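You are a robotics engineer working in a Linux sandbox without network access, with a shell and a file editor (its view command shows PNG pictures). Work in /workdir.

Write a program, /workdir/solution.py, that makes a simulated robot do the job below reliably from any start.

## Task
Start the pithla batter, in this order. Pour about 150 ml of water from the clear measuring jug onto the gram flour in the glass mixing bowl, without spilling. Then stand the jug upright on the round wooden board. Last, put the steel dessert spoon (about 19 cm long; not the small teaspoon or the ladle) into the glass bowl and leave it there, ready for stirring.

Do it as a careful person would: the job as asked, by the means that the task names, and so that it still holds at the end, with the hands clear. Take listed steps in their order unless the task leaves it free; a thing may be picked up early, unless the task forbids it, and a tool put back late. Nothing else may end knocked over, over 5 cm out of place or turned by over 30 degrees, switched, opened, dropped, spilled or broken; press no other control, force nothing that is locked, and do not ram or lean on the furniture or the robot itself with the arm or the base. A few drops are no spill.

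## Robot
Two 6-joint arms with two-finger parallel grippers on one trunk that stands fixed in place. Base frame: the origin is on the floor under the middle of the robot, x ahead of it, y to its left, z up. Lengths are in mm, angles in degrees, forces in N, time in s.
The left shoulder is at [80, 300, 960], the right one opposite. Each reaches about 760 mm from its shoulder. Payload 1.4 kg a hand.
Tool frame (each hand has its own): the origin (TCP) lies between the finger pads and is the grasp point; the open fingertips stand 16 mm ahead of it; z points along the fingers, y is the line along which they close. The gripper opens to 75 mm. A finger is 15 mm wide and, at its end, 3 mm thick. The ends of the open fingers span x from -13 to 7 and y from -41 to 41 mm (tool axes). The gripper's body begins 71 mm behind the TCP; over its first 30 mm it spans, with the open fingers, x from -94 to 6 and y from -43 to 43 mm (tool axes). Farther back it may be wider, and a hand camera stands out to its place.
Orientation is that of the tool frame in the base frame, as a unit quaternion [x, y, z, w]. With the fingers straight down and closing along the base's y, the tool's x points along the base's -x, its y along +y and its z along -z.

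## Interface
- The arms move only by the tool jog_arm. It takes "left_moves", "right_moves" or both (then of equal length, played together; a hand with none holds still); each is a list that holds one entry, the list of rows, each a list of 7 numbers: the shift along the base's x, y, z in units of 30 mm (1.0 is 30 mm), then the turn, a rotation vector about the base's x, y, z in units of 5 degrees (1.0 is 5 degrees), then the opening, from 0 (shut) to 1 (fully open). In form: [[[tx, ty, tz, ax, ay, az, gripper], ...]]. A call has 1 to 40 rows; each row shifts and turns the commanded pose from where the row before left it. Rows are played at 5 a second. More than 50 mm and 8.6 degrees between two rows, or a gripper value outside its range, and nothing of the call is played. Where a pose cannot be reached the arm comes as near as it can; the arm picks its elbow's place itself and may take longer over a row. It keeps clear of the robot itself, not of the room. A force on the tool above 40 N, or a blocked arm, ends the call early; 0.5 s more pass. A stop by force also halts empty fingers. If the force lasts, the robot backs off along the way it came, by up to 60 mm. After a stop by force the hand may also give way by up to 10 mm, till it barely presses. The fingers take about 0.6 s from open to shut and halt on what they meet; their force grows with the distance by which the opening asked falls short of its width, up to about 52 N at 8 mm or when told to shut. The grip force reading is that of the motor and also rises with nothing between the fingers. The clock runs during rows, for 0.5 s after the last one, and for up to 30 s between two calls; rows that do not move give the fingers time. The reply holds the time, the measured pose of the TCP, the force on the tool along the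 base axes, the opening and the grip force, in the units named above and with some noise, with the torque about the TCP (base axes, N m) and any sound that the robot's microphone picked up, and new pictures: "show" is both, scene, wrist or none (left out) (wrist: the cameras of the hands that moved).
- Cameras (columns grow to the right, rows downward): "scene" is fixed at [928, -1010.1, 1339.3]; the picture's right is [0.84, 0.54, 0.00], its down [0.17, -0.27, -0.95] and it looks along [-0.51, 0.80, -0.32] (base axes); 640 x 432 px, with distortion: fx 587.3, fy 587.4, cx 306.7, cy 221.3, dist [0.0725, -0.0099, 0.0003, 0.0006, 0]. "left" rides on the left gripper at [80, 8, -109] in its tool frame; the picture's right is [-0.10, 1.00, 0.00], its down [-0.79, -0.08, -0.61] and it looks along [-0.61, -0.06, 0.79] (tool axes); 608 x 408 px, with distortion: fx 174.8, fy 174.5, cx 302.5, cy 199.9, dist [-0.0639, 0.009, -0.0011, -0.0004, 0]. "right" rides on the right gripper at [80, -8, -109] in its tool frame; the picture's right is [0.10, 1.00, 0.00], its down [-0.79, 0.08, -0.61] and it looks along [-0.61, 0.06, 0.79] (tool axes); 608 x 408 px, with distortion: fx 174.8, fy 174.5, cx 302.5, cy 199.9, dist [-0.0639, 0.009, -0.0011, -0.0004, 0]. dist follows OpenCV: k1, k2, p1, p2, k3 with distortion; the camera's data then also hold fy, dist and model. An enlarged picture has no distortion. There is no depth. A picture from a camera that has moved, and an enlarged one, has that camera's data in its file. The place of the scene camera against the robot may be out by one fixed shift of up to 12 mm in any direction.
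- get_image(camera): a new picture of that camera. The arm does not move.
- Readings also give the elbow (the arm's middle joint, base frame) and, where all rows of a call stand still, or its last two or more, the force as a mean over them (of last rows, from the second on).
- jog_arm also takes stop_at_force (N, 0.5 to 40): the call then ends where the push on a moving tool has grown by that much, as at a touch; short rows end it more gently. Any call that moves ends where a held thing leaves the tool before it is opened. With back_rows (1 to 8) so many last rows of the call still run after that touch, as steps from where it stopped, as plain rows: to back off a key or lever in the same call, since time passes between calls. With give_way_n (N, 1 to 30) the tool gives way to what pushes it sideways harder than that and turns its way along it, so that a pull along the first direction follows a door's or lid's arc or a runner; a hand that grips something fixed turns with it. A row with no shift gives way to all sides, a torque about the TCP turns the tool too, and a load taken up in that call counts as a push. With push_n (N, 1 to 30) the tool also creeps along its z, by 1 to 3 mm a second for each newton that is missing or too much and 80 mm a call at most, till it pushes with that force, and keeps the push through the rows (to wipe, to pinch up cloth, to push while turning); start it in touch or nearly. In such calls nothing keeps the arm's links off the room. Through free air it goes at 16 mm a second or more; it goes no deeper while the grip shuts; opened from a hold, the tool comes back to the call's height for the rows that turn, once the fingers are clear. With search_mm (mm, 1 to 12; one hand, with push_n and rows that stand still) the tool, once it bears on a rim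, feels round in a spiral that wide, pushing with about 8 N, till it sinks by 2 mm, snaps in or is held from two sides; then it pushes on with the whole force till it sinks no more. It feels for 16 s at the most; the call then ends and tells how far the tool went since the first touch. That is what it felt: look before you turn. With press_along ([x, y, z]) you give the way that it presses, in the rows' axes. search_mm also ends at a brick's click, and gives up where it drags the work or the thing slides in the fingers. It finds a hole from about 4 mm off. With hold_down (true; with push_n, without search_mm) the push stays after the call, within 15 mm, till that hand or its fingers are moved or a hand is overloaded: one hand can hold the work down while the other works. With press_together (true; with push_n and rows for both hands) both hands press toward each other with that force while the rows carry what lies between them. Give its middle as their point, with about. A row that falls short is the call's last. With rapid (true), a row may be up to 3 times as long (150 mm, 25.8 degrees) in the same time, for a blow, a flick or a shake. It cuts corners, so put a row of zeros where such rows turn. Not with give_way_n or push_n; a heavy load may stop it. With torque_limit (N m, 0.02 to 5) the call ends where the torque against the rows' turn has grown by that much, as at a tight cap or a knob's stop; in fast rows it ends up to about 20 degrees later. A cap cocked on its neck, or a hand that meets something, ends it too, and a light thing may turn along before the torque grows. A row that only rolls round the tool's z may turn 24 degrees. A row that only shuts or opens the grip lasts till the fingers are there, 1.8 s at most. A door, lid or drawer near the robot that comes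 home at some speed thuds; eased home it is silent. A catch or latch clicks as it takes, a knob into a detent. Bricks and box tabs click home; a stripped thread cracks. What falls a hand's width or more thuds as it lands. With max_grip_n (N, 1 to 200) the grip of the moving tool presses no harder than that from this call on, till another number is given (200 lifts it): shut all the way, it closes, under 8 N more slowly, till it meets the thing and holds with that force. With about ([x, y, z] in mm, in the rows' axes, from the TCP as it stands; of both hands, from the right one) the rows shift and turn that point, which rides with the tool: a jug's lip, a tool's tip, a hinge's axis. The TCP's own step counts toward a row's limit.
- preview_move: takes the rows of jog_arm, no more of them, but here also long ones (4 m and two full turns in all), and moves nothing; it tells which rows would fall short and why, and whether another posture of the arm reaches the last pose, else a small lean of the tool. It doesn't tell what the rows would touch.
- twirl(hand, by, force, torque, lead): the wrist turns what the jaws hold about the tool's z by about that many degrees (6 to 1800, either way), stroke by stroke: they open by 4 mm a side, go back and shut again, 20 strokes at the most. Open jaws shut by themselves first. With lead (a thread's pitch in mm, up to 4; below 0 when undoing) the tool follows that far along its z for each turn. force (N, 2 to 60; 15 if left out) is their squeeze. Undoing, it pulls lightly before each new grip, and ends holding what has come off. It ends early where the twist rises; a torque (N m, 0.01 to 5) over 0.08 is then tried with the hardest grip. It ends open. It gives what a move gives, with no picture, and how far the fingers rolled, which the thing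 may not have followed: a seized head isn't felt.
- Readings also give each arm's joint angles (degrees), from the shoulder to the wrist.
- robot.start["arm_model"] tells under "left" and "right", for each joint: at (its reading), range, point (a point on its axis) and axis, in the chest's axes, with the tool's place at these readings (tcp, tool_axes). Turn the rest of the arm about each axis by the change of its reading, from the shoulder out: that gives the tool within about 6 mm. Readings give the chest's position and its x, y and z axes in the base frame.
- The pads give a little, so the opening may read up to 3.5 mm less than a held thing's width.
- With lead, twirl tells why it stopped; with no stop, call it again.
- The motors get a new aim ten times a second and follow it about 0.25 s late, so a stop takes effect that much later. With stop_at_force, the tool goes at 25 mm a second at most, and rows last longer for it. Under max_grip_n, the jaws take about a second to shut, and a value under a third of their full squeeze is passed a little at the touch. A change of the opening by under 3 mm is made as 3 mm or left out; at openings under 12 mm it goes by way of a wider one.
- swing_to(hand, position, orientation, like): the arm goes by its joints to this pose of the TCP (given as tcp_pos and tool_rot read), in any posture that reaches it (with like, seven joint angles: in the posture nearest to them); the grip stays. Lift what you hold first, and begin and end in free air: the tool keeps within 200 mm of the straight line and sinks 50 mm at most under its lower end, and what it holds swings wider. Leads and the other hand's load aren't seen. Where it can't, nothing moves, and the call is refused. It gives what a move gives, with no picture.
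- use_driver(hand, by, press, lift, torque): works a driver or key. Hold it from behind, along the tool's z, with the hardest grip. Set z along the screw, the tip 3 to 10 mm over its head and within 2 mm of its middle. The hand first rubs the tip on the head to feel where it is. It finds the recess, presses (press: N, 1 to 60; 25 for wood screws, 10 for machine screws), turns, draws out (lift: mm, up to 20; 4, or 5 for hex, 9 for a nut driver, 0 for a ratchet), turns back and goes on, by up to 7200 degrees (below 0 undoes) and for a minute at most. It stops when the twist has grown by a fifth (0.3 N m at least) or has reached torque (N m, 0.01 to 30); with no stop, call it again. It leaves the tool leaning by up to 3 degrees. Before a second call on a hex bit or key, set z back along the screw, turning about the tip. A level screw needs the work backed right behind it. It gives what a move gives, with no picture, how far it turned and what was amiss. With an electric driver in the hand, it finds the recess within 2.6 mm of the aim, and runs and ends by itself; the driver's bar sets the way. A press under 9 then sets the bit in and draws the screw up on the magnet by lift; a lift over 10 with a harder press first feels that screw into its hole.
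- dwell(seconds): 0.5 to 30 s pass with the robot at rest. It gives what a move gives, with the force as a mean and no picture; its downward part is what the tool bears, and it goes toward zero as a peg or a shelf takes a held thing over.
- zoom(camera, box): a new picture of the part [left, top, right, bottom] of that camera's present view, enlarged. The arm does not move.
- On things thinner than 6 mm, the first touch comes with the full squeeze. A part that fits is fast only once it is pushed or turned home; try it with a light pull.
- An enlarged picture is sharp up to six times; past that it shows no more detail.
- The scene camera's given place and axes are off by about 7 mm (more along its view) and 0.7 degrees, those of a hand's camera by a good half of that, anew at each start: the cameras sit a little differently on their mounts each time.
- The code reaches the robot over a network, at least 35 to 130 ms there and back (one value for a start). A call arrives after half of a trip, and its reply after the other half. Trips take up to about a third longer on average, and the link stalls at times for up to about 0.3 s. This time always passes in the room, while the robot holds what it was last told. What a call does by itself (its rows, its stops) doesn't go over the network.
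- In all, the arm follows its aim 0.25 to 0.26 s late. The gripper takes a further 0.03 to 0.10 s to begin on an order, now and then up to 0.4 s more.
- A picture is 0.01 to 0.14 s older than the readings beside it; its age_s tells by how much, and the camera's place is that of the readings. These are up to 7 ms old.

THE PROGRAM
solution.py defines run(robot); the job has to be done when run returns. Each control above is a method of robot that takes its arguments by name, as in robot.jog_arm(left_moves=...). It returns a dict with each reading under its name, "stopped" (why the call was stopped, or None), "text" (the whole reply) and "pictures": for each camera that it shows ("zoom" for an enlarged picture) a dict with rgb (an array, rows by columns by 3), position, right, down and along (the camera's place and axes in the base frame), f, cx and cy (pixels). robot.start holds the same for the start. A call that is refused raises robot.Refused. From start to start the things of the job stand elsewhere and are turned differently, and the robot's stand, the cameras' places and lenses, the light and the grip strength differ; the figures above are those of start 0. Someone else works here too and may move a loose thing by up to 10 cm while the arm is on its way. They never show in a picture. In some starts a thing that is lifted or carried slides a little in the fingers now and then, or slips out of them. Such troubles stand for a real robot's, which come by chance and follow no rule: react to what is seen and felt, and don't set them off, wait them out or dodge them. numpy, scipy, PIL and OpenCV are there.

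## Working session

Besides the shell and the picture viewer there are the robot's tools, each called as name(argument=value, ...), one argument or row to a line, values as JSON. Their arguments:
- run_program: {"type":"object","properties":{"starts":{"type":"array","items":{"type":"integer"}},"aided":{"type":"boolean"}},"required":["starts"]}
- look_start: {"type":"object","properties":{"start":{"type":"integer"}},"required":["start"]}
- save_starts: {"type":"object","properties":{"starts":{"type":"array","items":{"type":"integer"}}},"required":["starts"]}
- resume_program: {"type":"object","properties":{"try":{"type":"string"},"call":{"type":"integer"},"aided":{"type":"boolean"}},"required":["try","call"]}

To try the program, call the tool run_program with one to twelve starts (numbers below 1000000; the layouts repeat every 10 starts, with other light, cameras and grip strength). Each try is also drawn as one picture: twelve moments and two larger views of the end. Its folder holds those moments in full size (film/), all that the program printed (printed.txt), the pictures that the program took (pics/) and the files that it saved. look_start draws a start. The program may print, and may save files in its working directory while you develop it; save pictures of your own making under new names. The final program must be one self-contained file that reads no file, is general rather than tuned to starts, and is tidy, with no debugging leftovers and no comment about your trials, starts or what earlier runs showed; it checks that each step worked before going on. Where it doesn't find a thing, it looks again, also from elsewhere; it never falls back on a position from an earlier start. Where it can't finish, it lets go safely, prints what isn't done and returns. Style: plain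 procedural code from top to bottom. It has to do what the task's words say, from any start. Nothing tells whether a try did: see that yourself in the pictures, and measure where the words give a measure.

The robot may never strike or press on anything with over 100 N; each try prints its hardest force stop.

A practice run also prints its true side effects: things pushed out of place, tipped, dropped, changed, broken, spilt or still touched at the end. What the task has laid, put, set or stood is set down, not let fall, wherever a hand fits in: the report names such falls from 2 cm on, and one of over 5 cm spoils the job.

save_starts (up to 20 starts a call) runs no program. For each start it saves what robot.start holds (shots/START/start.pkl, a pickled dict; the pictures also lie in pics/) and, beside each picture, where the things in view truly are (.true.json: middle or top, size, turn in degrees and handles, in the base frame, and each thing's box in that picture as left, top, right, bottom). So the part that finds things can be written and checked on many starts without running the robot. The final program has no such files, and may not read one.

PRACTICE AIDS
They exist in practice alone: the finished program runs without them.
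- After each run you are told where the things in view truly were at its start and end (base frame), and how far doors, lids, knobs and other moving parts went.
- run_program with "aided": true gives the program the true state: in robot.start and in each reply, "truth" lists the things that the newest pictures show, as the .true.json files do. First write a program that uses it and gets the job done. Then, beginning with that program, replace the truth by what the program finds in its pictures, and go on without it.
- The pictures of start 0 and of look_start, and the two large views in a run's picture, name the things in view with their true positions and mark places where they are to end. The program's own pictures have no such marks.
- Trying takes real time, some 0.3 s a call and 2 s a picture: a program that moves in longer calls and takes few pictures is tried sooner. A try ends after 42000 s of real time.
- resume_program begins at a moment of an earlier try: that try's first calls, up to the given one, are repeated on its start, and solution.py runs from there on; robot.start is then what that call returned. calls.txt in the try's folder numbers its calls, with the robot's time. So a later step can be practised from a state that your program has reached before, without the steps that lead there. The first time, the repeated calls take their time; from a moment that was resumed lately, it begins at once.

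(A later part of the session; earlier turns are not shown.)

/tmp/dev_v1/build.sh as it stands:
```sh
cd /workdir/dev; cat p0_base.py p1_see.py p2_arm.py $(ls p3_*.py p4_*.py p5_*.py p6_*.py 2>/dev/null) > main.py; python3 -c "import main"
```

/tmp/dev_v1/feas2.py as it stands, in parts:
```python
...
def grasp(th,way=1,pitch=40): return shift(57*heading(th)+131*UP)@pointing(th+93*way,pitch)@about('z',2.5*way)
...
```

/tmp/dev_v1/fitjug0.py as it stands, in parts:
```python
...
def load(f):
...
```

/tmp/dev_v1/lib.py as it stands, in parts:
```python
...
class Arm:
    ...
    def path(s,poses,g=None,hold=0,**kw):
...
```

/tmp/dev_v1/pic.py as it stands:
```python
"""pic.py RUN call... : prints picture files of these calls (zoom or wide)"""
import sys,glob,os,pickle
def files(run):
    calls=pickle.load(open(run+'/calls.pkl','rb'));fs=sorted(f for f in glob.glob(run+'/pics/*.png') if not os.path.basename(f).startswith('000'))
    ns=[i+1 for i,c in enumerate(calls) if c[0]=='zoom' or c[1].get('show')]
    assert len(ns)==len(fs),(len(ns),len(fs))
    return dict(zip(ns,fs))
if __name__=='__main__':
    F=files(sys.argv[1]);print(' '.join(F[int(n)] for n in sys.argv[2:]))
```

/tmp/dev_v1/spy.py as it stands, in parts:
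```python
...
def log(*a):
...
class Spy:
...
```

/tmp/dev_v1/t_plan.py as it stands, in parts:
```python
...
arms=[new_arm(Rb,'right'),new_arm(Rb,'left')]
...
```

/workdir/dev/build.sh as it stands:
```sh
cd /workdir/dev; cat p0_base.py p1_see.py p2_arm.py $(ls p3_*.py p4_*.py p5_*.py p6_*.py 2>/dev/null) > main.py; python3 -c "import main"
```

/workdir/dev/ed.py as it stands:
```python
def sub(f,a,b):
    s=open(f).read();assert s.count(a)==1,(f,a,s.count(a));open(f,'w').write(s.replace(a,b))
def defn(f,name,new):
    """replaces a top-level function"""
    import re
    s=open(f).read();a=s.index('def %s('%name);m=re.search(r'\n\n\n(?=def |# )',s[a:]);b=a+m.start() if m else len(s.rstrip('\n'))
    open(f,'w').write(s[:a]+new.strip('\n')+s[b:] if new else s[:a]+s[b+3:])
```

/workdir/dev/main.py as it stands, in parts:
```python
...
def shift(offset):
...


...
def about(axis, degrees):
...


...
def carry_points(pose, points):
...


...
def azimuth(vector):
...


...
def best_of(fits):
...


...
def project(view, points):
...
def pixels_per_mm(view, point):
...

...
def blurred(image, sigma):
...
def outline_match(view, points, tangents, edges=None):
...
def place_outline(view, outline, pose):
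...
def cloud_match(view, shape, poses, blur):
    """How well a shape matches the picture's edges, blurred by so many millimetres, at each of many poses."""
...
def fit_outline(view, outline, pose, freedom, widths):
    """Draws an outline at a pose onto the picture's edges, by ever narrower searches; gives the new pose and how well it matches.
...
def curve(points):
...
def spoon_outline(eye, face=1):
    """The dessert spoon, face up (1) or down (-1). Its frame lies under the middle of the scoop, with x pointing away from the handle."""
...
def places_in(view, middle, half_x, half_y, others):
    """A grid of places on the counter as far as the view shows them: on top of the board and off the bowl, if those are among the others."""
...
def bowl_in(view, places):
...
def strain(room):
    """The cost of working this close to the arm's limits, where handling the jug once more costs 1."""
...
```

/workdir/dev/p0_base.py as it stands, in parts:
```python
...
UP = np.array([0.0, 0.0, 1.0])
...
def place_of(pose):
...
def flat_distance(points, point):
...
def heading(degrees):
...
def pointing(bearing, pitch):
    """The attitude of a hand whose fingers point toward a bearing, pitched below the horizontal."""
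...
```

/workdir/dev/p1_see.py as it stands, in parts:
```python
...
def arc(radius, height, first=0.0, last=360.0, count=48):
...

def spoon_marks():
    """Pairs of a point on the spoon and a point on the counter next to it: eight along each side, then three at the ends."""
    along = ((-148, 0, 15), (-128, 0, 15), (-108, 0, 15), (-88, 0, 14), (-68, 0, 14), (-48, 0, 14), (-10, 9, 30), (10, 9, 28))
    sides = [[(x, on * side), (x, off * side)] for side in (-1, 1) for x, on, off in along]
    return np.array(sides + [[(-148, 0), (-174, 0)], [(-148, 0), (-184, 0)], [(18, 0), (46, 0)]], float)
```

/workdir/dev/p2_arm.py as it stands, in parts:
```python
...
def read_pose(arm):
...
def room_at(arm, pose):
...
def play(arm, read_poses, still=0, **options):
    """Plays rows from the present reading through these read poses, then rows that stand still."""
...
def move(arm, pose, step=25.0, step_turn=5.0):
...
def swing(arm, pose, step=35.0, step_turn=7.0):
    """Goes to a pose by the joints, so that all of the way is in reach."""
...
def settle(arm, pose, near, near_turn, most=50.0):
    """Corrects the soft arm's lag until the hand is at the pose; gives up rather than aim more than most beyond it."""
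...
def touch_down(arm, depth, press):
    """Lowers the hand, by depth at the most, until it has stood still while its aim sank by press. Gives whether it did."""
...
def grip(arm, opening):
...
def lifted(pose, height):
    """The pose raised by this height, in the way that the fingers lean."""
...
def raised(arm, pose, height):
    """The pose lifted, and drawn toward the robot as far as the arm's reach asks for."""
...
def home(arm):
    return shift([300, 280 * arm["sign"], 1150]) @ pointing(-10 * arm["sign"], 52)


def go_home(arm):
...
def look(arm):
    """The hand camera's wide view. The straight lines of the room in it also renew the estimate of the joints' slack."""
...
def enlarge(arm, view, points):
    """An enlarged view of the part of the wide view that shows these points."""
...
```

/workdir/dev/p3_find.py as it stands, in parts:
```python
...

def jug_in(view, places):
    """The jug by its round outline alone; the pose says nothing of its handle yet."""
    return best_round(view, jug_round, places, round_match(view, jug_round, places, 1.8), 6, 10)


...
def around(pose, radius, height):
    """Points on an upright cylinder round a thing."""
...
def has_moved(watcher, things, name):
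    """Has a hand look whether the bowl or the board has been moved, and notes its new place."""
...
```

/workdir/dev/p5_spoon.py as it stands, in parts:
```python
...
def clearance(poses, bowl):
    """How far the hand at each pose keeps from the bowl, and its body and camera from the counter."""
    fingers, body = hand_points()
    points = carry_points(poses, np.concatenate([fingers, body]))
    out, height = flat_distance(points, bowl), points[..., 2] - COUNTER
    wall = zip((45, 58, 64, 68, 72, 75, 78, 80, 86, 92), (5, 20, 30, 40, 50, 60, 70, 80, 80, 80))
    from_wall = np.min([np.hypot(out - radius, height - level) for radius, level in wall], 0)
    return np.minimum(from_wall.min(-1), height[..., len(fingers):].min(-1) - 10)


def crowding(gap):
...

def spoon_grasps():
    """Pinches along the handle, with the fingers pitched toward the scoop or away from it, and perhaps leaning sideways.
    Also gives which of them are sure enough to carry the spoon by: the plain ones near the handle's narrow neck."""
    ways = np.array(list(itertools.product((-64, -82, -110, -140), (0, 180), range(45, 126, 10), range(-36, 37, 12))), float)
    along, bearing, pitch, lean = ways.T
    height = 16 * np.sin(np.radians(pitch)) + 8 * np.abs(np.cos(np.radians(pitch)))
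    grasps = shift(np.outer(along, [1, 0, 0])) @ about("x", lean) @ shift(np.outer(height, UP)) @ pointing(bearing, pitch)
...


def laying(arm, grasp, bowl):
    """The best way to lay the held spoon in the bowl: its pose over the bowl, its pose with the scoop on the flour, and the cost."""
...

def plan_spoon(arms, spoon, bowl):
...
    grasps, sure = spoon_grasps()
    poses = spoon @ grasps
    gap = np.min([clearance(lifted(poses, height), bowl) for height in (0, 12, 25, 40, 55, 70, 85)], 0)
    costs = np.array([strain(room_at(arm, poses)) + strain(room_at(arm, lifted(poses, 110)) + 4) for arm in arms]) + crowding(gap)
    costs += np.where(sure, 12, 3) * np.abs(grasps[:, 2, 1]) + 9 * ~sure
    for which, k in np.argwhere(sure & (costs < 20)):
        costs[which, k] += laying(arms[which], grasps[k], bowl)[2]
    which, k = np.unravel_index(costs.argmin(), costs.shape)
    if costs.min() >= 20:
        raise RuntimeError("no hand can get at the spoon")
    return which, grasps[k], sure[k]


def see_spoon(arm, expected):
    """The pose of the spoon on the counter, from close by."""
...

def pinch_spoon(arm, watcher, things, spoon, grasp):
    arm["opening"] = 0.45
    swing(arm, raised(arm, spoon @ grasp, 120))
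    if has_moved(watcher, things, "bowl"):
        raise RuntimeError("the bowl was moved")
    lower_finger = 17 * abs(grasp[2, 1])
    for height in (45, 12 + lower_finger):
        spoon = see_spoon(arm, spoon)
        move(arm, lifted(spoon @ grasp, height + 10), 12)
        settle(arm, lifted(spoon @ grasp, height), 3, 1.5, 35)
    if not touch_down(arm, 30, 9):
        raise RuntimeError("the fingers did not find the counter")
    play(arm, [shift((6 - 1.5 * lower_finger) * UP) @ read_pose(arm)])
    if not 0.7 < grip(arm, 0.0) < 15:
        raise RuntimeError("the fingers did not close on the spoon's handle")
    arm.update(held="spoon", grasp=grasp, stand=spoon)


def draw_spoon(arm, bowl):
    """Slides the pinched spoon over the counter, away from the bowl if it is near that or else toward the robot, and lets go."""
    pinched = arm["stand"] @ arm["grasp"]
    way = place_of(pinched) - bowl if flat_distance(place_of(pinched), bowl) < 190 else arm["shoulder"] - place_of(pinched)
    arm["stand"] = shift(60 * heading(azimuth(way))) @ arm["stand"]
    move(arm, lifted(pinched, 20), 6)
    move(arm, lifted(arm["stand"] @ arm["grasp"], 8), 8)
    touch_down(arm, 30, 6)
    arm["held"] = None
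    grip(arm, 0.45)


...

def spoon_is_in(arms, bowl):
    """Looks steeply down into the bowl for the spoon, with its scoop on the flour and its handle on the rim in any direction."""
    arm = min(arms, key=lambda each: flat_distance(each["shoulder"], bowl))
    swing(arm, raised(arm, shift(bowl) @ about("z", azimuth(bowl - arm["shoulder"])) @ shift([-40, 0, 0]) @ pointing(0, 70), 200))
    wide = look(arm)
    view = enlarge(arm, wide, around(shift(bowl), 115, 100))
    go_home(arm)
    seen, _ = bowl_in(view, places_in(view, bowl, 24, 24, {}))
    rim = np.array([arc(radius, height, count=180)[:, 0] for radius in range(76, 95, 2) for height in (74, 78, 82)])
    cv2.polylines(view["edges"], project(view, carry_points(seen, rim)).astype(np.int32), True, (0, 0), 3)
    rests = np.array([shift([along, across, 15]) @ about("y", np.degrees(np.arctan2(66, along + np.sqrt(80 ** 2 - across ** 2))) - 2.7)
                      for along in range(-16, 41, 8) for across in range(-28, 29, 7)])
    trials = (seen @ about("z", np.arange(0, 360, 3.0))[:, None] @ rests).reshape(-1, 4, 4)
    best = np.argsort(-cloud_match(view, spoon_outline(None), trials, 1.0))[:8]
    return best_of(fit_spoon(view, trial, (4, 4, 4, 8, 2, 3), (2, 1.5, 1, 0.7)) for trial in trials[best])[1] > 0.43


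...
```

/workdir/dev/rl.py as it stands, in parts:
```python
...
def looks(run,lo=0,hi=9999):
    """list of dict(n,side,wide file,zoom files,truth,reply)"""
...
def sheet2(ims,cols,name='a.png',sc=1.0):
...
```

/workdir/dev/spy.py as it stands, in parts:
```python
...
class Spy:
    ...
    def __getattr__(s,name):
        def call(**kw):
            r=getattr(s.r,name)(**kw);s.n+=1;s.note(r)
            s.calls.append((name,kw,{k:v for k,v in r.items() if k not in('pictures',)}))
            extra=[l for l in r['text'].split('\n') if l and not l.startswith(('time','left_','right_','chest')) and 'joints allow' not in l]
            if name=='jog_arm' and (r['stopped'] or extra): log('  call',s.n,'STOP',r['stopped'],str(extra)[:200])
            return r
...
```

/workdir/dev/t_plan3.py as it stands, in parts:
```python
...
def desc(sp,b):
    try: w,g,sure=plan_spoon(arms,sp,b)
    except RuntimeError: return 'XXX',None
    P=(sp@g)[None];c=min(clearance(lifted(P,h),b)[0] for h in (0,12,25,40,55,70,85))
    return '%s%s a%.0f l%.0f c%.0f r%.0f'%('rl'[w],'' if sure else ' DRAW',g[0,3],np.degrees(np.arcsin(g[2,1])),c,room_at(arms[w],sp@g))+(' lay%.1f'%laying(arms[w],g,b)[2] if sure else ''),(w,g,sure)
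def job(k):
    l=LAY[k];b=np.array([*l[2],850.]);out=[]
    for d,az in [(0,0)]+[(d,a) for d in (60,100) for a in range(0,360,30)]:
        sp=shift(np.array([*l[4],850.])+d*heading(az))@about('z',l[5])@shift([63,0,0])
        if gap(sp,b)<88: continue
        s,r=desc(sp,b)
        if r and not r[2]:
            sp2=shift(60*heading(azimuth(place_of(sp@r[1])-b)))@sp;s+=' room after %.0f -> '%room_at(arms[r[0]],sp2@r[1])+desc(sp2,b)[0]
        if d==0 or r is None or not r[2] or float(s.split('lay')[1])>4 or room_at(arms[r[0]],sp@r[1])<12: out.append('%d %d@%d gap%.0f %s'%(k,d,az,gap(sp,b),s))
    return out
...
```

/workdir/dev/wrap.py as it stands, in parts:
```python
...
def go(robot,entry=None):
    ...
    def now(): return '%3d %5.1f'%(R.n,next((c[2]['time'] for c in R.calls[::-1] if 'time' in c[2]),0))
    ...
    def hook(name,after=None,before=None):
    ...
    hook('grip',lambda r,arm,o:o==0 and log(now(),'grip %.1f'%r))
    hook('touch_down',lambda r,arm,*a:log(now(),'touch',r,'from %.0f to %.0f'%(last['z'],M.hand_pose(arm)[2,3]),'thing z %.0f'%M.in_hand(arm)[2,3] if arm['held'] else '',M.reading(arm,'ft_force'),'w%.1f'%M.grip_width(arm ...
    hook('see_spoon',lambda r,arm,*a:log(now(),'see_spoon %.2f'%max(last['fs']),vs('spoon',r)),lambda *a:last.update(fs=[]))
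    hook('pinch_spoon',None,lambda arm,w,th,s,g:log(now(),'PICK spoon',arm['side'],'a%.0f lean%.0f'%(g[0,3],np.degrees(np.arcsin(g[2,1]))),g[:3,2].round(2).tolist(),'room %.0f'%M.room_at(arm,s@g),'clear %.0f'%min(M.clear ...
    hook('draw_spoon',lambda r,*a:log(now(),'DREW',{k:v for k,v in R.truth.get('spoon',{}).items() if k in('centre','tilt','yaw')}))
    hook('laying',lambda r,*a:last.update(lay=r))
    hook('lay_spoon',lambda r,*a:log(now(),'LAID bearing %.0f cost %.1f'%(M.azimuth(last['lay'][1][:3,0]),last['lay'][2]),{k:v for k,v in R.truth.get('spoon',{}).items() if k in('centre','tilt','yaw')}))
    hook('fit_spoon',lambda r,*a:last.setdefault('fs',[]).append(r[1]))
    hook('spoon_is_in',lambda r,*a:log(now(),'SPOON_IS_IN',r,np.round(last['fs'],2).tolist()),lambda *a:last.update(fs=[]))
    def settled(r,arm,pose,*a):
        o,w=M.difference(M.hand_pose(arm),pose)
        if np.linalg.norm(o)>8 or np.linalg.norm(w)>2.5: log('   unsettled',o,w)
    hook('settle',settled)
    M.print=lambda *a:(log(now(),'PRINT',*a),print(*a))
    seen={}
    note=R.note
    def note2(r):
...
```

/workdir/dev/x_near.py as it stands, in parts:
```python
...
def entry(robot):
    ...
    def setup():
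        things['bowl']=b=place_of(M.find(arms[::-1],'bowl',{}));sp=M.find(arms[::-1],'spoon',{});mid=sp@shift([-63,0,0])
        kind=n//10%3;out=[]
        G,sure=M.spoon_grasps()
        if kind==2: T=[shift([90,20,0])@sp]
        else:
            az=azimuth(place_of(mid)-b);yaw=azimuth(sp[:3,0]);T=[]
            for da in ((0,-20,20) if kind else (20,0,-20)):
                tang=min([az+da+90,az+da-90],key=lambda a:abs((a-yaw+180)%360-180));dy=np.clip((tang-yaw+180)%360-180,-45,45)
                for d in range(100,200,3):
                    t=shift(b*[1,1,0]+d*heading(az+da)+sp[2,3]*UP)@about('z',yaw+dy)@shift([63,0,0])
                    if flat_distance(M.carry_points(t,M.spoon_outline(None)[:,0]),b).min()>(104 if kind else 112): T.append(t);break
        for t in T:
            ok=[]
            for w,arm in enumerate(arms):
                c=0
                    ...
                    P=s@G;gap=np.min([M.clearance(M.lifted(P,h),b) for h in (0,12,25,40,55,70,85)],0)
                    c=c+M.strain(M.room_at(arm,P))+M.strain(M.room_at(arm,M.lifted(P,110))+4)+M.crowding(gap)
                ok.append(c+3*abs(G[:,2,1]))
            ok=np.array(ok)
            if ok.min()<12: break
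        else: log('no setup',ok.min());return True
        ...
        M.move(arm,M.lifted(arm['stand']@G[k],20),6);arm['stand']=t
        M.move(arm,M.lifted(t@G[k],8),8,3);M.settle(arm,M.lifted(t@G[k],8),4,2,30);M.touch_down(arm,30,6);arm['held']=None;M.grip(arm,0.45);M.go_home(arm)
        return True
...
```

```bash
cd /workdir && cat dev/rd.py | head -20; python3 dev/rd.py runs/015_start18 left 119 126 spoon | cut -c1-220; python3 dev/rd.py runs/015_start18 left 165 172 spoon | cut -c1-220; tail -12 runs/015_start18/log.txt | cut -c1-150; python3 - <<'E'
import pickle
C=pickle.load(open('runs/015_start18/calls.pkl','rb'))
for n in (123,124,169,170):
    name,k,r=C[n-1];print(n,[[round(v,2) for v in row] for row in k['left_moves'][0]][:8],r['left_gripper_force'],r['left_grip_width'],r['time']);
print(C[123][2]['text'][:600])
E
```

```text
import sys,pickle,numpy as np
C=pickle.load(open(sys.argv[1]+'/calls.pkl','rb'));s=sys.argv[2];a,b=int(sys.argv[3]),int(sys.argv[4]);name=sys.argv[5] if len(sys.argv)>5 else None
for i in range(a,b+1):
    n,k,r=C[i-1]
    if n!='jog_arm' or s+'_moves' not in k: continue
    t=[x for x in r.get('truth') or [] if x['name']==name]
    print(i,r['time'],len(k[s+'_moves'][0]),np.round(r[s+'_tcp_pos']),r[s+'_grip_width'],r[s+'_gripper_force'],r[s+'_ft_force'],r['stopped'],{k:v for k,v in t[0].items() if k in('centre','tilt','yaw')} if t else '')
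119 120.3 1 [480.  91. 868.] 33.6 0.7 [2.7, -3.3, 6.4] None {'centre': [492.0, 100.0, 859.0], 'yaw': 26.0, 'tilt': 0}
120 121.1 1 [480.  92. 868.] 33.6 0.7 [-1.3, -1.0, 7.3] None {'centre': [492.0, 100.0, 859.0], 'yaw': 26.0, 'tilt': 0}
121 121.8 1 [480.  92. 868.] 33.6 0.5 [-0.1, -0.8, 4.8] None {'centre': [492.0, 100.0, 859.0], 'yaw': 26.0, 'tilt': 0}
122 123.4 4 [480.  91. 868.] 7.1 53.3 [-0.5, -0.3, 2.5] None {'centre': [495.0, 98.0, 859.0], 'yaw': 22.0, 'tilt': 13}
123 125.4 7 [472.  95. 898.] 7.1 53.6 [-0.9, 2.1, -2.8] None {'centre': [485.0, 102.0, 888.0], 'yaw': 23.0, 'tilt': 11}
124 127.2 7 [475.  92. 953.] 0.0 40.4 [-1.2, 0.4, -0.3] stopped in row 4 (left hand): the held thing left the tool; the commanded pose is now the measured one {'centre': [465.0, 111.0, 859.0], 'yaw': 11.0, 'tilt': 0}
125 128.9 4 [475.  92. 953.] 34.0 0.0 [0.3, -0.1, -0.6] None {'centre': [465.0, 111.0, 859.0], 'yaw': 11.0, 'tilt': 0}
126 130.7 6 [ 400.   94. 1054.] 34.0 0.1 [3.7, -1.0, 0.5] None {'centre': [465.0, 111.0, 859.0], 'yaw': 11.0, 'tilt': 0}
165 169.2 1 [520.  86. 873.] 33.8 0.2 [4.3, -2.0, 5.9] None {'centre': [539.0, 86.0, 859.0], 'yaw': 16.0, 'tilt': 0}
166 169.9 1 [520.  86. 872.] 33.8 0.2 [0.5, -0.2, 6.4] None {'centre': [539.0, 86.0, 859.0], 'yaw': 16.0, 'tilt': 0}
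167 170.7 1 [520.  86. 872.] 33.8 0.1 [0.2, -0.6, 6.7] None {'centre': [539.0, 86.0, 859.0], 'yaw': 16.0, 'tilt': 0}
168 172.3 4 [520.  86. 870.] 7.1 52.6 [0.1, 0.1, 3.2] None {'centre': [537.0, 92.0, 859.0], 'yaw': 14.0, 'tilt': 14}
169 174.2 7 [511.  94. 896.] 7.1 53.0 [1.3, 0.1, -2.9] None {'centre': [527.0, 97.0, 883.0], 'yaw': 14.0, 'tilt': 13}
170 176.4 7 [516. 103. 970.] 0.0 41.1 [0.5, -0.6, -0.4] stopped in row 5 (left hand): the held thing left the tool; the commanded pose is now the measured one {'centre': [493.0, 102.0, 859.0], 'yaw': 5.0, 'tilt': 17}
171 178.0 4 [516. 103. 970.] 34.0 0.1 [-0.4, -0.1, 0.4] None {'centre': [493.0, 102.0, 859.0], 'yaw': 5.0, 'tilt': 17}
172 179.5 4 [ 510.  124. 1053.] 34.0 0.1 [-6.8, 1.2, -5.2] None {'centre': [493.0, 102.0, 859.0], 'yaw': 5.0, 'tilt': 17}
182 189.3 spot l bowl 0.49 0.52 0.43 0.52 0.31 0.25 (495,-68,853)-0 d(2,-2)0
184 191.0 see_spoon 0.82 (568,101,853)5 d(12,-7)-0
188 194.8 see_spoon 0.78 (564,99,855)5 d(8,-9)-0
203 207.1 touch True from 880 to 872  [1.1 1.5 6. ] w33.8
205 209.4 grip 6.9
211 219.7 spot l bowl 0.52 0.71 (493,-65,855)0 d(0,1)0
224 232.3 touch True from 945 to 922 thing z 863 [5.8 3.  7.8] w6.9
227 237.4 LAID bearing 90 cost 0.5 {'centre': [490.0, -101.0, 907.0], 'yaw': 89.0, 'tilt': 34}
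231 243.7 spot l bowl 0.46 0.71 (494,-65,855)0 d(1,1)0
235 244.9 spot l spoon 0.26 0.24 0.25 0.29 0.33 0.46 None
239 251.9 SPOON_IS_IN True [0.49, 0.4, 0.46, 0.39, 0.44, 0.32, 0.4, 0.44]
239 251.9 PRINT RESULT True
123 [[-0.01, 0.01, 0.24, 0.0, 0.03, 0.01, 0.0], [-0.01, 0.01, 0.24, 0.0, 0.03, 0.01, 0.0], [-0.01, 0.01, 0.24, 0.0, 0.03, 0.01, 0.0], [-0.01, 0.01, 0.24, 0.0, 0.03, 0.01, 0.0], [-0.01, 0.01, 0.24, 0.0, 0.03, 0.01, 0.0], [-0.01, 0.01, 0.24, 0.0, 0.03, 0.01, 0.0], [-0.01, 0.01, 0.24, 0.0, 0.03, 0.01, 0.0]] 53.6 7.1 125.4
124 [[0.02, -0.0, 0.48, -0.04, -0.07, -0.01, 0.0], [0.02, -0.0, 0.48, -0.04, -0.07, -0.01, 0.0], [0.02, -0.0, 0.48, -0.04, -0.07, -0.01, 0.0], [0.02, -0.0, 0.48, -0.04, -0.07, -0.01, 0.0], [0.02, -0.0, 0.48, -0.04, -0.07, -0.01, 0.0], [0.02, -0.0, 0.48, -0.04, -0.07, -0.01, 0.0], [0.02, -0.0, 0.48, -0.04, -0.07, -0.01, 0.0]] 40.4 0.0 127.2
169 [[-0.01, 0.04, 0.23, -0.0, 0.0, -0.0, 0.0], [-0.01, 0.04, 0.23, -0.0, 0.0, -0.0, 0.0], [-0.01, 0.04, 0.23, -0.0, 0.0, -0.0, 0.0], [-0.01, 0.04, 0.23, -0.0, 0.0, -0.0, 0.0], [-0.01, 0.04, 0.23, -0.0, 0.0, -0.0, 0.0], [-0.01, 0.04, 0.23, -0.0, 0.0, -0.0, 0.0], [-0.01, 0.04, 0.23, -0.0, 0.0, -0.0, 0.0]] 53.0 7.1 174.2
170 [[0.01, 0.09, 0.49, -0.02, -0.07, -0.0, 0.0], [0.01, 0.09, 0.49, -0.02, -0.07, -0.0, 0.0], [0.01, 0.09, 0.49, -0.02, -0.07, -0.0, 0.0], [0.01, 0.09, 0.49, -0.02, -0.07, -0.0, 0.0], [0.01, 0.09, 0.49, -0.02, -0.07, -0.0, 0.0], [0.01, 0.09, 0.49, -0.02, -0.07, -0.0, 0.0], [0.01, 0.09, 0.49, -0.02, -0.07, -0.0, 0.0]] 41.1 0.0 176.4
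time: 127.2
left_tcp_pos: [474.9, 91.7, 952.7]
left_tool_rot: [-0.232, 0.927, 0.047, 0.291]
left_ft_force: [-1.2, 0.4, -0.3]
left_wrist_torque: [-0.01, -0.03, 0.0]
left_grip_width: 0.0
left_gripper_force: 40.4
left_joint angles: [32.2, 28.8, 0.0, 76.7, 53.3, 117.7, 55.1]
left_elbow: [184.1, 220.8, 1190.9]
right_tcp_pos: [297.9, -281.0, 1150.3]
right_tool_rot: [-0.082, 0.941, 0.028, 0.326]
right_ft_force: [-0.8, 0.3, -0.2]
right_wrist_torque: [0.0, 0.02, -0.01]
right_grip_width: 75.0
right_gripper_force: 0.0
right_joint angles: [2.4, -20.2, 0.0, 84.9, 77.2, 85.4, -5.9]
right_elbow: [-10.9, -303
```

```bash
cd /workdir && cat dev/pic.py; grep -n "thud\|sound\|heard" runs/015_start18/log.txt | head; python3 - <<'E'
import pickle,glob
for run in sorted(glob.glob('runs/01[1235]_*')):
    C=pickle.load(open(run+'/calls.pkl','rb'))
    for n,(name,k,r) in enumerate(C,1):
        if r.get('stopped') and 'held thing' in r['stopped']: print(run,n,r['time'],r['stopped'][:60],[l for l in r['text'].split('\n') if 'sound' in l or 'thud' in l])
    f=[(s,r[s+'_gripper_force']) for name,k,r in C for s in('left','right') if s+'_gripper_force' in r and r[s+'_grip_width']<10 and r[s+'_grip_width']>3]
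    import numpy as np
    if f: print(run,'grip force',np.round(np.percentile([x[1] for x in f],[10,50,90])))
E
```

```text
"""pic.py RUN call... : prints picture files of these calls (or the last picture before)"""
import sys,glob,os,pickle
def files(run):
    calls=pickle.load(open(run+'/calls.pkl','rb'));fs=sorted(f for f in glob.glob(run+'/pics/*.png') if not os.path.basename(f).startswith('000'))
    ns=[i+1 for i,c in enumerate(calls) if c[0]=='zoom' or c[1].get('show')]
    assert len(ns)==len(fs),(len(ns),len(fs))
    return dict(zip(ns,fs))
if __name__=='__main__':
    F=files(sys.argv[1]);print(' '.join(F[max(k for k in F if k<=int(n))] for n in sys.argv[2:]))
runs/011_start0 grip force [52. 52. 52.]
runs/011_start2 grip force [57. 57. 57.]
runs/011_start3 grip force [59. 59. 59.]
runs/012_start1 grip force [51. 51. 51.]
runs/012_start4 grip force [50. 51. 51.]
runs/012_start5 grip force [60. 60. 60.]
runs/012_start6 grip force [53. 53. 53.]
runs/012_start8 grip force [53. 53. 53.]
runs/012_start9 grip force [54. 54. 54.]
runs/013_start1 grip force [51. 51. 51.]
runs/013_start2 82 93.2 stopped in row 7 (right hand): the held thing left the tool; []
runs/013_start2 grip force [57. 57. 57.]
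runs/013_start4 grip force [51. 51. 51.]
runs/013_start5 grip force [60. 60. 60.]
runs/013_start6 grip force [53. 53. 53.]
runs/015_start14 grip force [51. 51. 51.]
runs/015_start18 124 127.2 stopped in row 4 (left hand): the held thing left the tool;  []
runs/015_start18 170 176.4 stopped in row 5 (left hand): the held thing left the tool;  []
runs/015_start18 grip force [53. 53. 54.]
runs/015_start21 grip force [51. 51. 51.]
runs/015_start4 grip force [51. 51. 51.]
runs/015_start8 grip force [53. 53. 53.]
```

```bash
cd /workdir/dev
cat > t_isin2.py <<'E'
from rl import *
def items():
  for run in sorted(glob.glob('../runs/01[35-9]_start*')+glob.glob('../runs/02*_start*')):
    if not os.path.exists(run+'/log.txt'): continue
    L=looks(run)
    for l in open(run+'/log.txt'):
        if 'SPOON_IS_IN' in l:
            o=[o for o in L if o['n']<=int(l.split()[0])][-1];yield run[8:],o
if __name__=='__main__':
  pos=[];neg=[]
  for run,o in items():
    im=cv2.imread(o['z'][0])[:,:,::-1]
    (pos if o['truth']['spoon']['centre'][2]>880 else neg).append(im)
  print(len(pos),len(neg));sheet2(pos[:9]+neg[::6][:3],3,sc=0.75)
E
python3 t_isin2.py
```

```text
9 14
```

View /workdir/pics/a.png

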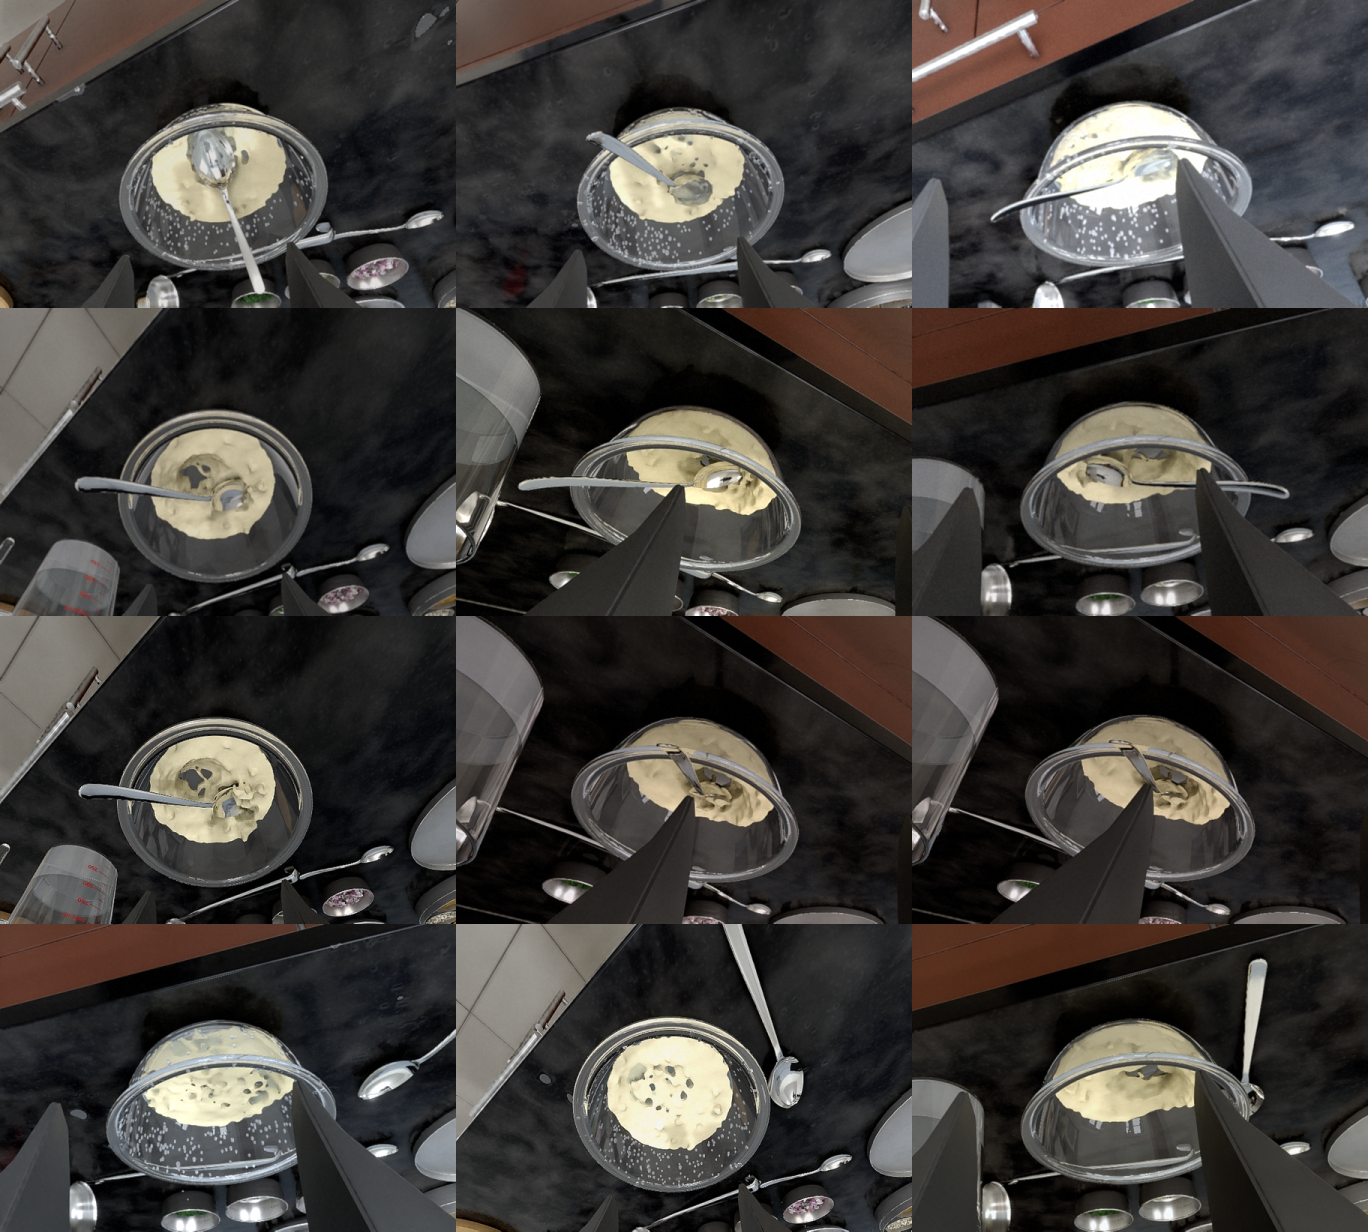

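```bash
cd /workdir/dev && cat > t_isin3.py <<'E'
from t_isin2 import *
def handle_edges():
    x=np.linspace(-150,-40,23);o=spoon_outline(None)[2:11,0]
    side=np.stack([x,np.interp(x,o[:,0],o[:,1]),np.interp(x,o[:,0],o[:,2])],1)
    return np.array([curve(side),curve(side*[1,-1,1])])
def leaning_spoon(view, bowl):
    seen, _ = bowl_in(view, places_in(view, bowl, 24, 24, {}))
    rim = np.array([arc(radius, height, count=180)[:, 0] for radius in range(76, 95, 2) for height in (74, 78, 82)])
    cv2.polylines(view["edges"], project(view, carry_points(seen, rim)).astype(np.int32), True, (0, 0), 3)
    rests = np.array([shift([along, across, 15]) @ about("y", np.degrees(np.arctan2(66, along + np.sqrt(80 ** 2 - across ** 2))) - 2.7)
                      for along in range(-16, 41, 8) for across in range(-24, 25, 6)])
    trials = (seen @ about("z", np.arange(0, 360, 2.0))[:, None] @ rests).reshape(-1, 4, 4)
    H=handle_edges();flat=H.reshape(-1,2,3)
    best = np.argsort(-cloud_match(view, flat, trials, 0.7))[:12]
    out=[]
    for t in trials[best]:
        p,m=fit_outline(view,lambda eye:flat,t,(3,4,4,10,2,3),(2,1.5,1,0.7))
        two=outline_match(view,*place_outline(view,lambda eye:flat,p),blurred(view['edges'],0.4*pixels_per_mm(view,bowl))).reshape(2,-1).min(0).mean()
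        out.append((p,two,m))
    return best_of(out),seen
if __name__=='__main__':
  ims=[]
  for run,o in items():
    w,z=V(o);b=np.array([*o['truth']['glass mixing bowl']['centre'][:2],850.]);t=time.time();(p,m,m1),seen=leaning_spoon(z[0],b);inn=o['truth']['spoon']['centre'][2]>880
    print(run,o['n'],inn,'%.2f %.2f'%(m,m1),(np.linalg.inv(seen)@p)[:3,3],'az %.0f (%s) slope %.0f'%(azimuth(p[:3,0]),o['truth']['spoon']['yaw'],-np.degrees(np.arcsin(p[2,0]))),'%.1fs'%(time.time()-t))
E
python3 t_isin3.py
```

```text
013_start1 201 False 0.12 0.35 [-25.2 -16.2  16.3] az -27 (-46.0) slope 47 0.3s
013_start1 220 False 0.15 0.39 [-21.9 -12.4  16.9] az -21 (-46.0) slope 46 0.2s
013_start2 225 False 0.11 0.22 [-22.2  -9.8  14.2] az -22 (-129.0) slope 44 0.2s
013_start2 282 True 0.69 0.73 [-15.1   3.4  16.7] az 179 (180.0) slope 32 0.2s
013_start4 233 False 0.06 0.20 [-16.9 -20.4  15.3] az 102 (-1.0) slope 44 0.2s
013_start4 251 False 0.05 0.16 [13.4 20.4 15. ] az -16 (-1.0) slope 35 0.2s
013_start4 267 False 0.10 0.26 [ -4.1 -17.1  13.8] az 97 (-1.0) slope 44 0.2s
013_start4 283 False 0.06 0.20 [  7.2 -16.2  13.5] az 94 (-1.0) slope 44 0.3s
013_start4 307 False 0.04 0.17 [ 1.  17.3 16.7] az -18 (-1.0) slope 39 0.2s
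013_start4 362 False 0.09 0.24 [-42.8  -7.4  14.8] az 167 (-5.0) slope 27 0.2s
013_start5 245 False 0.14 0.24 [ 12.5 -10.1  15. ] az -36 (81.0) slope 32 0.2s
013_start5 263 False 0.15 0.24 [ 12.1 -10.4  14.7] az -37 (82.0) slope 32 0.2s
013_start5 312 True 0.46 0.52 [ 3.1  0.5 17.6] az 14 (18.0) slope 36 0.1s
013_start6 195 False 0.13 0.45 [ 2.9 40.6 15.2] az -165 (-26.0) slope 46 0.1s
013_start6 262 True 0.50 0.61 [ 1.4 12.5 16.2] az 42 (48.0) slope 33 0.1s
015_start11 89 False 0.25 0.58 [-11.4  31.1  17.3] az 12 (-3.0) slope 42 0.2s
015_start11 192 False 0.27 0.55 [-14.5   8.4  15.4] az -18 (-3.0) slope 44 0.1s
015_start14 154 True 0.57 0.65 [ 6.7  6.1 15.8] az 27 (30.0) slope 34 0.1s
015_start18 237 True 0.63 0.71 [ 6.9  7.5 14.7] az 83 (89.0) slope 35 0.1s
015_start21 161 True 0.49 0.57 [  1.8 -24.7  16. ] az -81 (-76.0) slope 28 0.2s
015_start4 156 True 0.59 0.67 [13.7  6.4 13.3] az 27 (28.0) slope 32 0.1s
015_start8 156 True 0.38 0.45 [-9.7  0.4 14.6] az 26 (31.0) slope 41 0.3s
015_start8 234 True 0.38 0.46 [-9.1  0.5 15.2] az 26 (31.0) slope 41 0.1s
```

```bash
cd /workdir/dev && cat > /tmp/e5.py <<'E'
import sys; sys.path.insert(0,'/workdir/dev')
from ed import *
sub('p1_see.py' if 'def spoon_marks' in open('p1_see.py').read() else 'p0_base.py','def spoon_marks():','''def handle_outline(eye):
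    """The two long edges of the spoon's handle, one after the other."""
    corners, along = spoon_outline(eye)[2:11, 0], np.linspace(-150, -40, 23)
    side = np.stack([np.interp(along, corners[:, 0], values) for values in corners.T], 1)
    return np.concatenate([curve(side), curve(side * [1, -1, 1])])


def spoon_marks():''')
sub('p3_find.py','def jug_in(view, places):','''def handle_on_rim(view, bowl):
    """How well both edges of the spoon's handle show, leaning from the flour over the bowl's rim in any direction."""
    bowl, _ = bowl_in(view, places_in(view, bowl, 24, 24, {}))
    rim = np.array([arc(radius, height, count=180)[:, 0] for radius in range(76, 95, 2) for height in (74, 78, 82)])
    cv2.polylines(view["edges"], project(view, carry_points(bowl, rim)).astype(np.int32), True, (0, 0), 3)
    rests = np.array([shift([along, across, 15]) @ about("y", np.degrees(np.arctan2(66, along + np.sqrt(80 ** 2 - across ** 2))) - 2.7)
                      for along in range(-16, 41, 8) for across in range(-24, 25, 6)])
    trials = (bowl @ about("z", np.arange(0, 360, 2.0))[:, None] @ rests).reshape(-1, 4, 4)
    edges, matches = blurred(view["edges"], 0.4 * pixels_per_mm(view, place_of(bowl))), []
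    for trial in trials[np.argsort(-cloud_match(view, handle_outline(None), trials, 0.7))[:12]]:
        pose, _ = fit_outline(view, handle_outline, trial, (3, 4, 4, 10, 2, 3), (2, 1.5, 1, 0.7))
        matches.append(outline_match(view, *place_outline(view, handle_outline, pose), edges).reshape(2, -1).min(0).mean())
    return max(matches)


def jug_in(view, places):''')
defn('p5_spoon.py','spoon_is_in','''
def spoon_is_in(arms, bowl):
    """Looks steeply down into the bowl for the spoon, with the nearer hand and if need be with the other."""
    for arm in sorted(arms, key=lambda each: flat_distance(each["shoulder"], bowl)):
        above = shift(bowl) @ about("z", azimuth(bowl - arm["shoulder"])) @ shift([0, 0, 205]) @ pointing(0, 58)
        trials = shift(np.outer(np.arange(45, 400, 15.0), -heading(azimuth(bowl - arm["shoulder"])))) @ above
        swing(arm, trials[np.argmax(room_at(arm, trials) > 12)])
        match = handle_on_rim(enlarge(arm, look(arm), around(shift(bowl), 115, 100)), bowl)
        go_home(arm)
        if match > 0.33:
            return True
    return False
''')
defn('p5_spoon.py','spoon_grasps','''
def spoon_grasps():
    """Pinches along the handle, with the fingers pitched toward the scoop or away from it. Where the handle arches up from
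    the counter they may also lean sideways. Also gives which of them are sure enough to carry the spoon by."""
    ways = np.array(list(itertools.product((-52, -66, -82, -110, -140), (0, 180), range(45, 126, 10), range(-36, 37, 12))), float)
    along, bearing, pitch, lean = ways[np.abs(ways[:, 3]) <= np.interp(ways[:, 0], (-110, -82, -66), (0, 12, 36))].T
    arch = np.interp(along, (-82, -52), (11, 15)) * np.tan(np.radians(lean))
    height = 16 * np.sin(np.radians(pitch)) + 8 * np.abs(np.cos(np.radians(pitch)))
    grasps = shift(np.stack([along, arch, 0 * arch], 1)) @ about("x", lean) @ shift(np.outer(height, UP)) @ pointing(bearing, pitch)
    return grasps, (along > -100) & (np.abs(lean) < 15) & (np.abs(pitch - 85) < 35)
''')
defn('p5_spoon.py','pinch_spoon','''
def pinch_spoon(arm, watcher, things, spoon, grasp):
    arm["opening"] = 0.45 - 0.25 * abs(grasp[2, 1])
    swing(arm, raised(arm, spoon @ grasp, 120))
    if has_moved(watcher, things, "bowl"):
        raise RuntimeError("the bowl was moved")
    lower_finger = 14 * abs(grasp[2, 1])
    for above in (lifted(grasp, 45), shift(12 * UP) @ lifted(grasp, lower_finger)):
        spoon = see_spoon(arm, spoon)
        move(arm, lifted(spoon @ above, 10), 12)
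        settle(arm, spoon @ above, 3, 1.5, 35)
    if not touch_down(arm, 30, 9):
        raise RuntimeError("the fingers did not find the counter")
    play(arm, [shift(6 * UP) @ read_pose(arm)])
    if not 0.7 < grip(arm, 0.0) < 15:
        raise RuntimeError("the fingers did not close on the spoon's handle")
    arm.update(held="spoon", grasp=grasp, stand=spoon)
''')
sub('p5_spoon.py','''    arm["held"] = None
    grip(arm, 0.45)
''','''    arm["held"] = None
    grip(arm, 0.32)
''')
sub('p2_arm.py','shift([300, 280 * arm["sign"], 1150])','shift([310, 280 * arm["sign"], 1150])')
s=open('wrap.py').read()
s=s.replace("hook('spoon_is_in',lambda r,*a:log(now(),'SPOON_IS_IN',r,np.round(last['fs'],2).tolist()),lambda *a:last.update(fs=[]))","hook('handle_on_rim',lambda r,*a:log(now(),'SPOON_IS_IN %.2f'%r))")
open('wrap.py','w').write(s)
s=open('spy.py').read()
s=s.replace("'chest'))","'chest','stops so far'))");open('spy.py','w').write(s)
E
python3 /tmp/e5.py && sh build.sh && OMP_NUM_THREADS=1 timeout 560 python3 t_plan3.py; python3 - <<'E'
import pickle
C=pickle.load(open('/workdir/runs/015_start4/calls.pkl','rb'))
for n in (1,2,3,147): print(n,C[n-1][2]['text'].split('\n')[0][:300],C[n-1][2]['right_joint angles' if n<100 else 'left_joint angles'],C[n-1][2]['right_tcp_pos' if n<100 else 'left_tcp_pos'],len(list(C[n-1][1].values())[0][0]))
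print([l for l in C[1][2]['text'].split('\n') if 'reach' in l])
E
```

```text
0 0@0 gap297 l a-52 l0 c74 r31 lay2.0
0 100@0 gap322 l DRAW a-52 l24 c37 r28 room after 21 -> l DRAW a-52 l24 c37 r21
1 0@0 gap145 l a-82 l12 c23 r33 lay0.6
1 100@0 gap202 l DRAW a-66 l36 c24 r24 room after 10 -> l DRAW a-66 l36 c25 r10
1 100@30 gap231 l DRAW a-52 l36 c25 r23 room after 8 -> l DRAW a-66 l36 c25 r12
1 100@300 gap108 l DRAW a-140 l0 c29 r24 room after 17 -> l a-82 l12 c23 r23 lay0.6
1 100@330 gap159 l DRAW a-66 l24 c12 r25 room after 10 -> l DRAW a-66 l36 c25 r18
2 0@0 gap235 l a-52 l0 c74 r31 lay2.0
2 100@30 gap282 l DRAW a-52 l-24 c37 r30 room after 19 -> l DRAW a-52 l-36 c25 r25
3 0@0 gap173 l a-52 l12 c42 r32 lay0.0
3 100@30 gap255 l DRAW a-52 l-24 c45 r22 room after 15 -> l DRAW a-66 l24 c37 r16
3 100@60 gap272 l DRAW a-52 l-24 c52 r24 room after 19 -> l DRAW a-66 l24 c50 r19
3 100@300 gap126 l DRAW a-52 l0 c12 r18 room after 24 -> l a-82 l12 c36 r25 lay1.6
4 0@0 gap161 l a-66 l0 c29 r41 lay0.2
4 100@300 gap91 XXX
5 0@0 gap190 l a-52 l0 c29 r35 lay0.0
5 60@300 gap144 l a-66 l0 c27 r8 lay0.3
5 100@300 gap120 l a-52 l0 c13 r11 lay0.1
6 0@0 gap229 l a-82 l0 c29 r30 lay1.4
6 100@0 gap280 XXX
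6 100@30 gap313 l DRAW a-66 l36 c25 r14 room after -8 -> XXX
6 100@330 gap234 l DRAW a-66 l24 c15 r18 room after -3 -> XXX
8 0@0 gap149 l a-82 l0 c20 r39 lay1.4
8 60@240 gap115 l DRAW a-140 l0 c18 r16 room after 19 -> r a-66 l0 c29 r34 lay0.2
8 60@270 gap95 l DRAW a-52 l-36 c18 r31 room after 32 -> l a-82 l0 c19 r38 lay1.4
8 60@300 gap89 l DRAW a-52 l-36 c24 r33 room after 31 -> l a-82 l0 c16 r32 lay1.4
8 60@330 gap101 l DRAW a-66 l-24 c33 r23 room after 22 -> l a-82 l0 c29 r30 lay1.4
9 0@0 gap197 l a-52 l0 c33 r32 lay0.6
73.06399655342102
1 time: 1.6 [0.3, 26.8, 0.0, 93.3, 59.7, 90.4, -0.3] [397.7, -299.5, 884.2] 4
2 time: 3.8 [0.6, 5.9, 0.0, 87.1, 87.5, 90.4, -0.2] [309.0, -298.6, 1029.8] 9
3 time: 5.8 [2.4, -20.2, 0.0, 84.8, 77.8, 85.5, -5.3] [296.0, -281.2, 1149.6] 6
147 time: 149.8 [36.7, 15.1, 0.0, 72.3, 85.9, 91.9, 67.5] [313.8, 67.6, 1044.3] 8
['right hand out of reach, approached as far as the arm can: row 8 (row 8: joint 4 at its end (1 is at the shoulder); short by 8.0 mm and 0.0 degrees)']
```

```bash
cd /workdir/dev && cat > /tmp/e6.py <<'E'
import sys; sys.path.insert(0,'/workdir/dev')
from ed import *
sub('p5_spoon.py','range(45, 126, 10)','(45, 50, *range(55, 126, 10))')
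sub('p5_spoon.py','.min(-1) - 10)','.min(-1) - 7)')
defn('p5_spoon.py','plan_spoon','''
def plan_spoon(arms, spoon, bowl):
    """The arm and the grasp to take the spoon with, and whether it can be carried so, or has to be drawn to a better place."""
    grasps, sure = spoon_grasps()
    poses, drawing = spoon @ grasps, 10.0
    gap = np.min([clearance(lifted(poses, height), bowl) for height in (0, 12, 25, 40, 55, 70, 85)], 0)
    costs = np.array([strain(room_at(arm, poses)) + np.minimum(strain(room_at(arm, lifted(poses, 110)) + 4), 3) for arm in arms])
    costs += crowding(gap) + np.where(sure, 12, 5) * np.abs(grasps[:, 2, 1])
    onward = np.full(costs.shape, drawing)
    for which, k in zip(*np.unravel_index(np.where(sure, costs, np.inf).argsort(None)[:40], costs.shape)):
        onward[which, k] = min(laying(arms[which], grasps[k], bowl)[2], drawing)
    which, k = np.unravel_index((costs + onward).argmin(), costs.shape)
    if costs[which, k] >= 20:
        raise RuntimeError("no hand can get at the spoon")
    return which, grasps[k], onward[which, k] < drawing
''')
sub('p5_spoon.py','''        move(arm, lifted(spoon @ above, 10), 12)
''','''        move(arm, raised(arm, spoon @ above, 10), 12)
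''')
sub('p5_spoon.py','''        move(arm, raised(arm, spoon @ above, 10), 12)
''','''        move(arm, lifted(spoon @ above, 10), 12)
''')
s=open('t_plan3.py').read()
s=s.replace("(60,100)","(78,100)").replace("sp2=shift(60*heading(azimuth(place_of(sp@r[1])-b)))@sp","q=place_of(sp@r[1]);sp2=shift(60*heading(azimuth(q-b if flat_distance(q,b)<190 else arms[r[0]]['shoulder']-q)))@sp")
s=s.replace("room_at(arms[w],sp@g))+","room_at(arms[w],sp@g))+'/%.0f p%.0f'%(room_at(arms[w],lifted(sp@g,55)),np.degrees(np.arccos(g[0,2])))+")
open('t_plan3.py','w').write(s)
E
python3 /tmp/e6.py && sh build.sh && OMP_NUM_THREADS=1 timeout 560 python3 t_plan3.py
```

```text
0 0@0 gap297 l a-52 l0 c77 r31/25 p105 lay2.0
1 0@0 gap145 l a-82 l12 c26 r33/31 p55 lay0.6
1 78@30 gap212 l a-82 l-12 c26 r7/6 p65 lay0.8
1 100@0 gap202 l DRAW a-66 l24 c18 r18/20 p55 room after 33 -> l a-82 l12 c26 r26/23 p55 lay0.6
1 100@30 gap231 l DRAW a-66 l24 c18 r18/20 p55 room after 33 -> l a-82 l12 c26 r24/22 p55 lay0.6
1 100@300 gap108 l DRAW a-140 l0 c20 r27/23 p50 room after 20 -> l a-82 l12 c26 r23/21 p55 lay0.6
2 0@0 gap235 l a-52 l0 c77 r31/25 p105 lay2.0
3 0@0 gap173 l a-52 l12 c42 r32/26 p85 lay0.0
4 0@0 gap161 l a-66 l0 c32 r41/49 p55 lay0.2
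4 78@300 gap104 l DRAW a-140 l0 c16 r32/41 p50 room after 22 -> l a-66 l0 c32 r42/51 p55 lay0.2
4 100@300 gap91 XXX
5 0@0 gap190 l a-52 l0 c32 r35/31 p55 lay0.0
5 78@270 gap112 l a-52 l0 c14 r9/9 p75 lay0.1
5 78@300 gap132 l a-52 l0 c15 r11/11 p65 lay0.5
5 100@300 gap120 l a-52 l0 c13 r11/11 p75 lay0.1
6 0@0 gap229 l a-82 l0 c32 r30/25 p55 lay1.4
6 100@0 gap280 l DRAW a-140 l0 c20 r21/15 p50 room after 35 -> l a-82 l12 c26 r28/25 p55 lay0.6
6 100@30 gap313 l a-82 l12 c26 r8/-3 p55 lay0.6
8 0@0 gap149 l a-82 l0 c20 r39/35 p55 lay1.4
8 78@240 gap104 l DRAW a-140 l0 c17 r18/18 p65 room after 23 -> r a-66 l0 c30 r38/34 p55 lay0.2
8 78@330 gap88 l DRAW a-66 l-24 c27 r18/17 p85 room after 13 -> l a-66 l-12 c26 r31/28 p55 lay0.8
9 0@0 gap197 l a-52 l0 c36 r32/21 p65 lay0.6
103.74238061904907
```

```bash
cd /workdir/dev && cat > /tmp/e7.py <<'E'
import sys; sys.path.insert(0,'/workdir/dev')
from ed import *
sub('p5_spoon.py','''    costs = np.array([strain(room_at(arm, poses)) + np.minimum(strain(room_at(arm, lifted(poses, 110)) + 4), 3) for arm in arms])
''','''    low, halfway, high = (np.array([room_at(arm, lifted(poses, height)) for arm in arms]) for height in (0, 55, 110))
    costs = strain(np.minimum(low, halfway + 2)) + np.minimum(strain(high + 4), 3)
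''')
E
python3 /tmp/e7.py && sh build.sh && sed -i 's/M.grip(arm,0.45);M.go_home/M.grip(arm,0.32);M.go_home/; s/if ok.min()<12/if ok.min()<16/; s/M.strain(M.room_at(arm,M.lifted(P,110))+4)/M.strain(M.room_at(arm,M.lifted(P,55))+4)/' x_near.py
```

```text
(no output)
```

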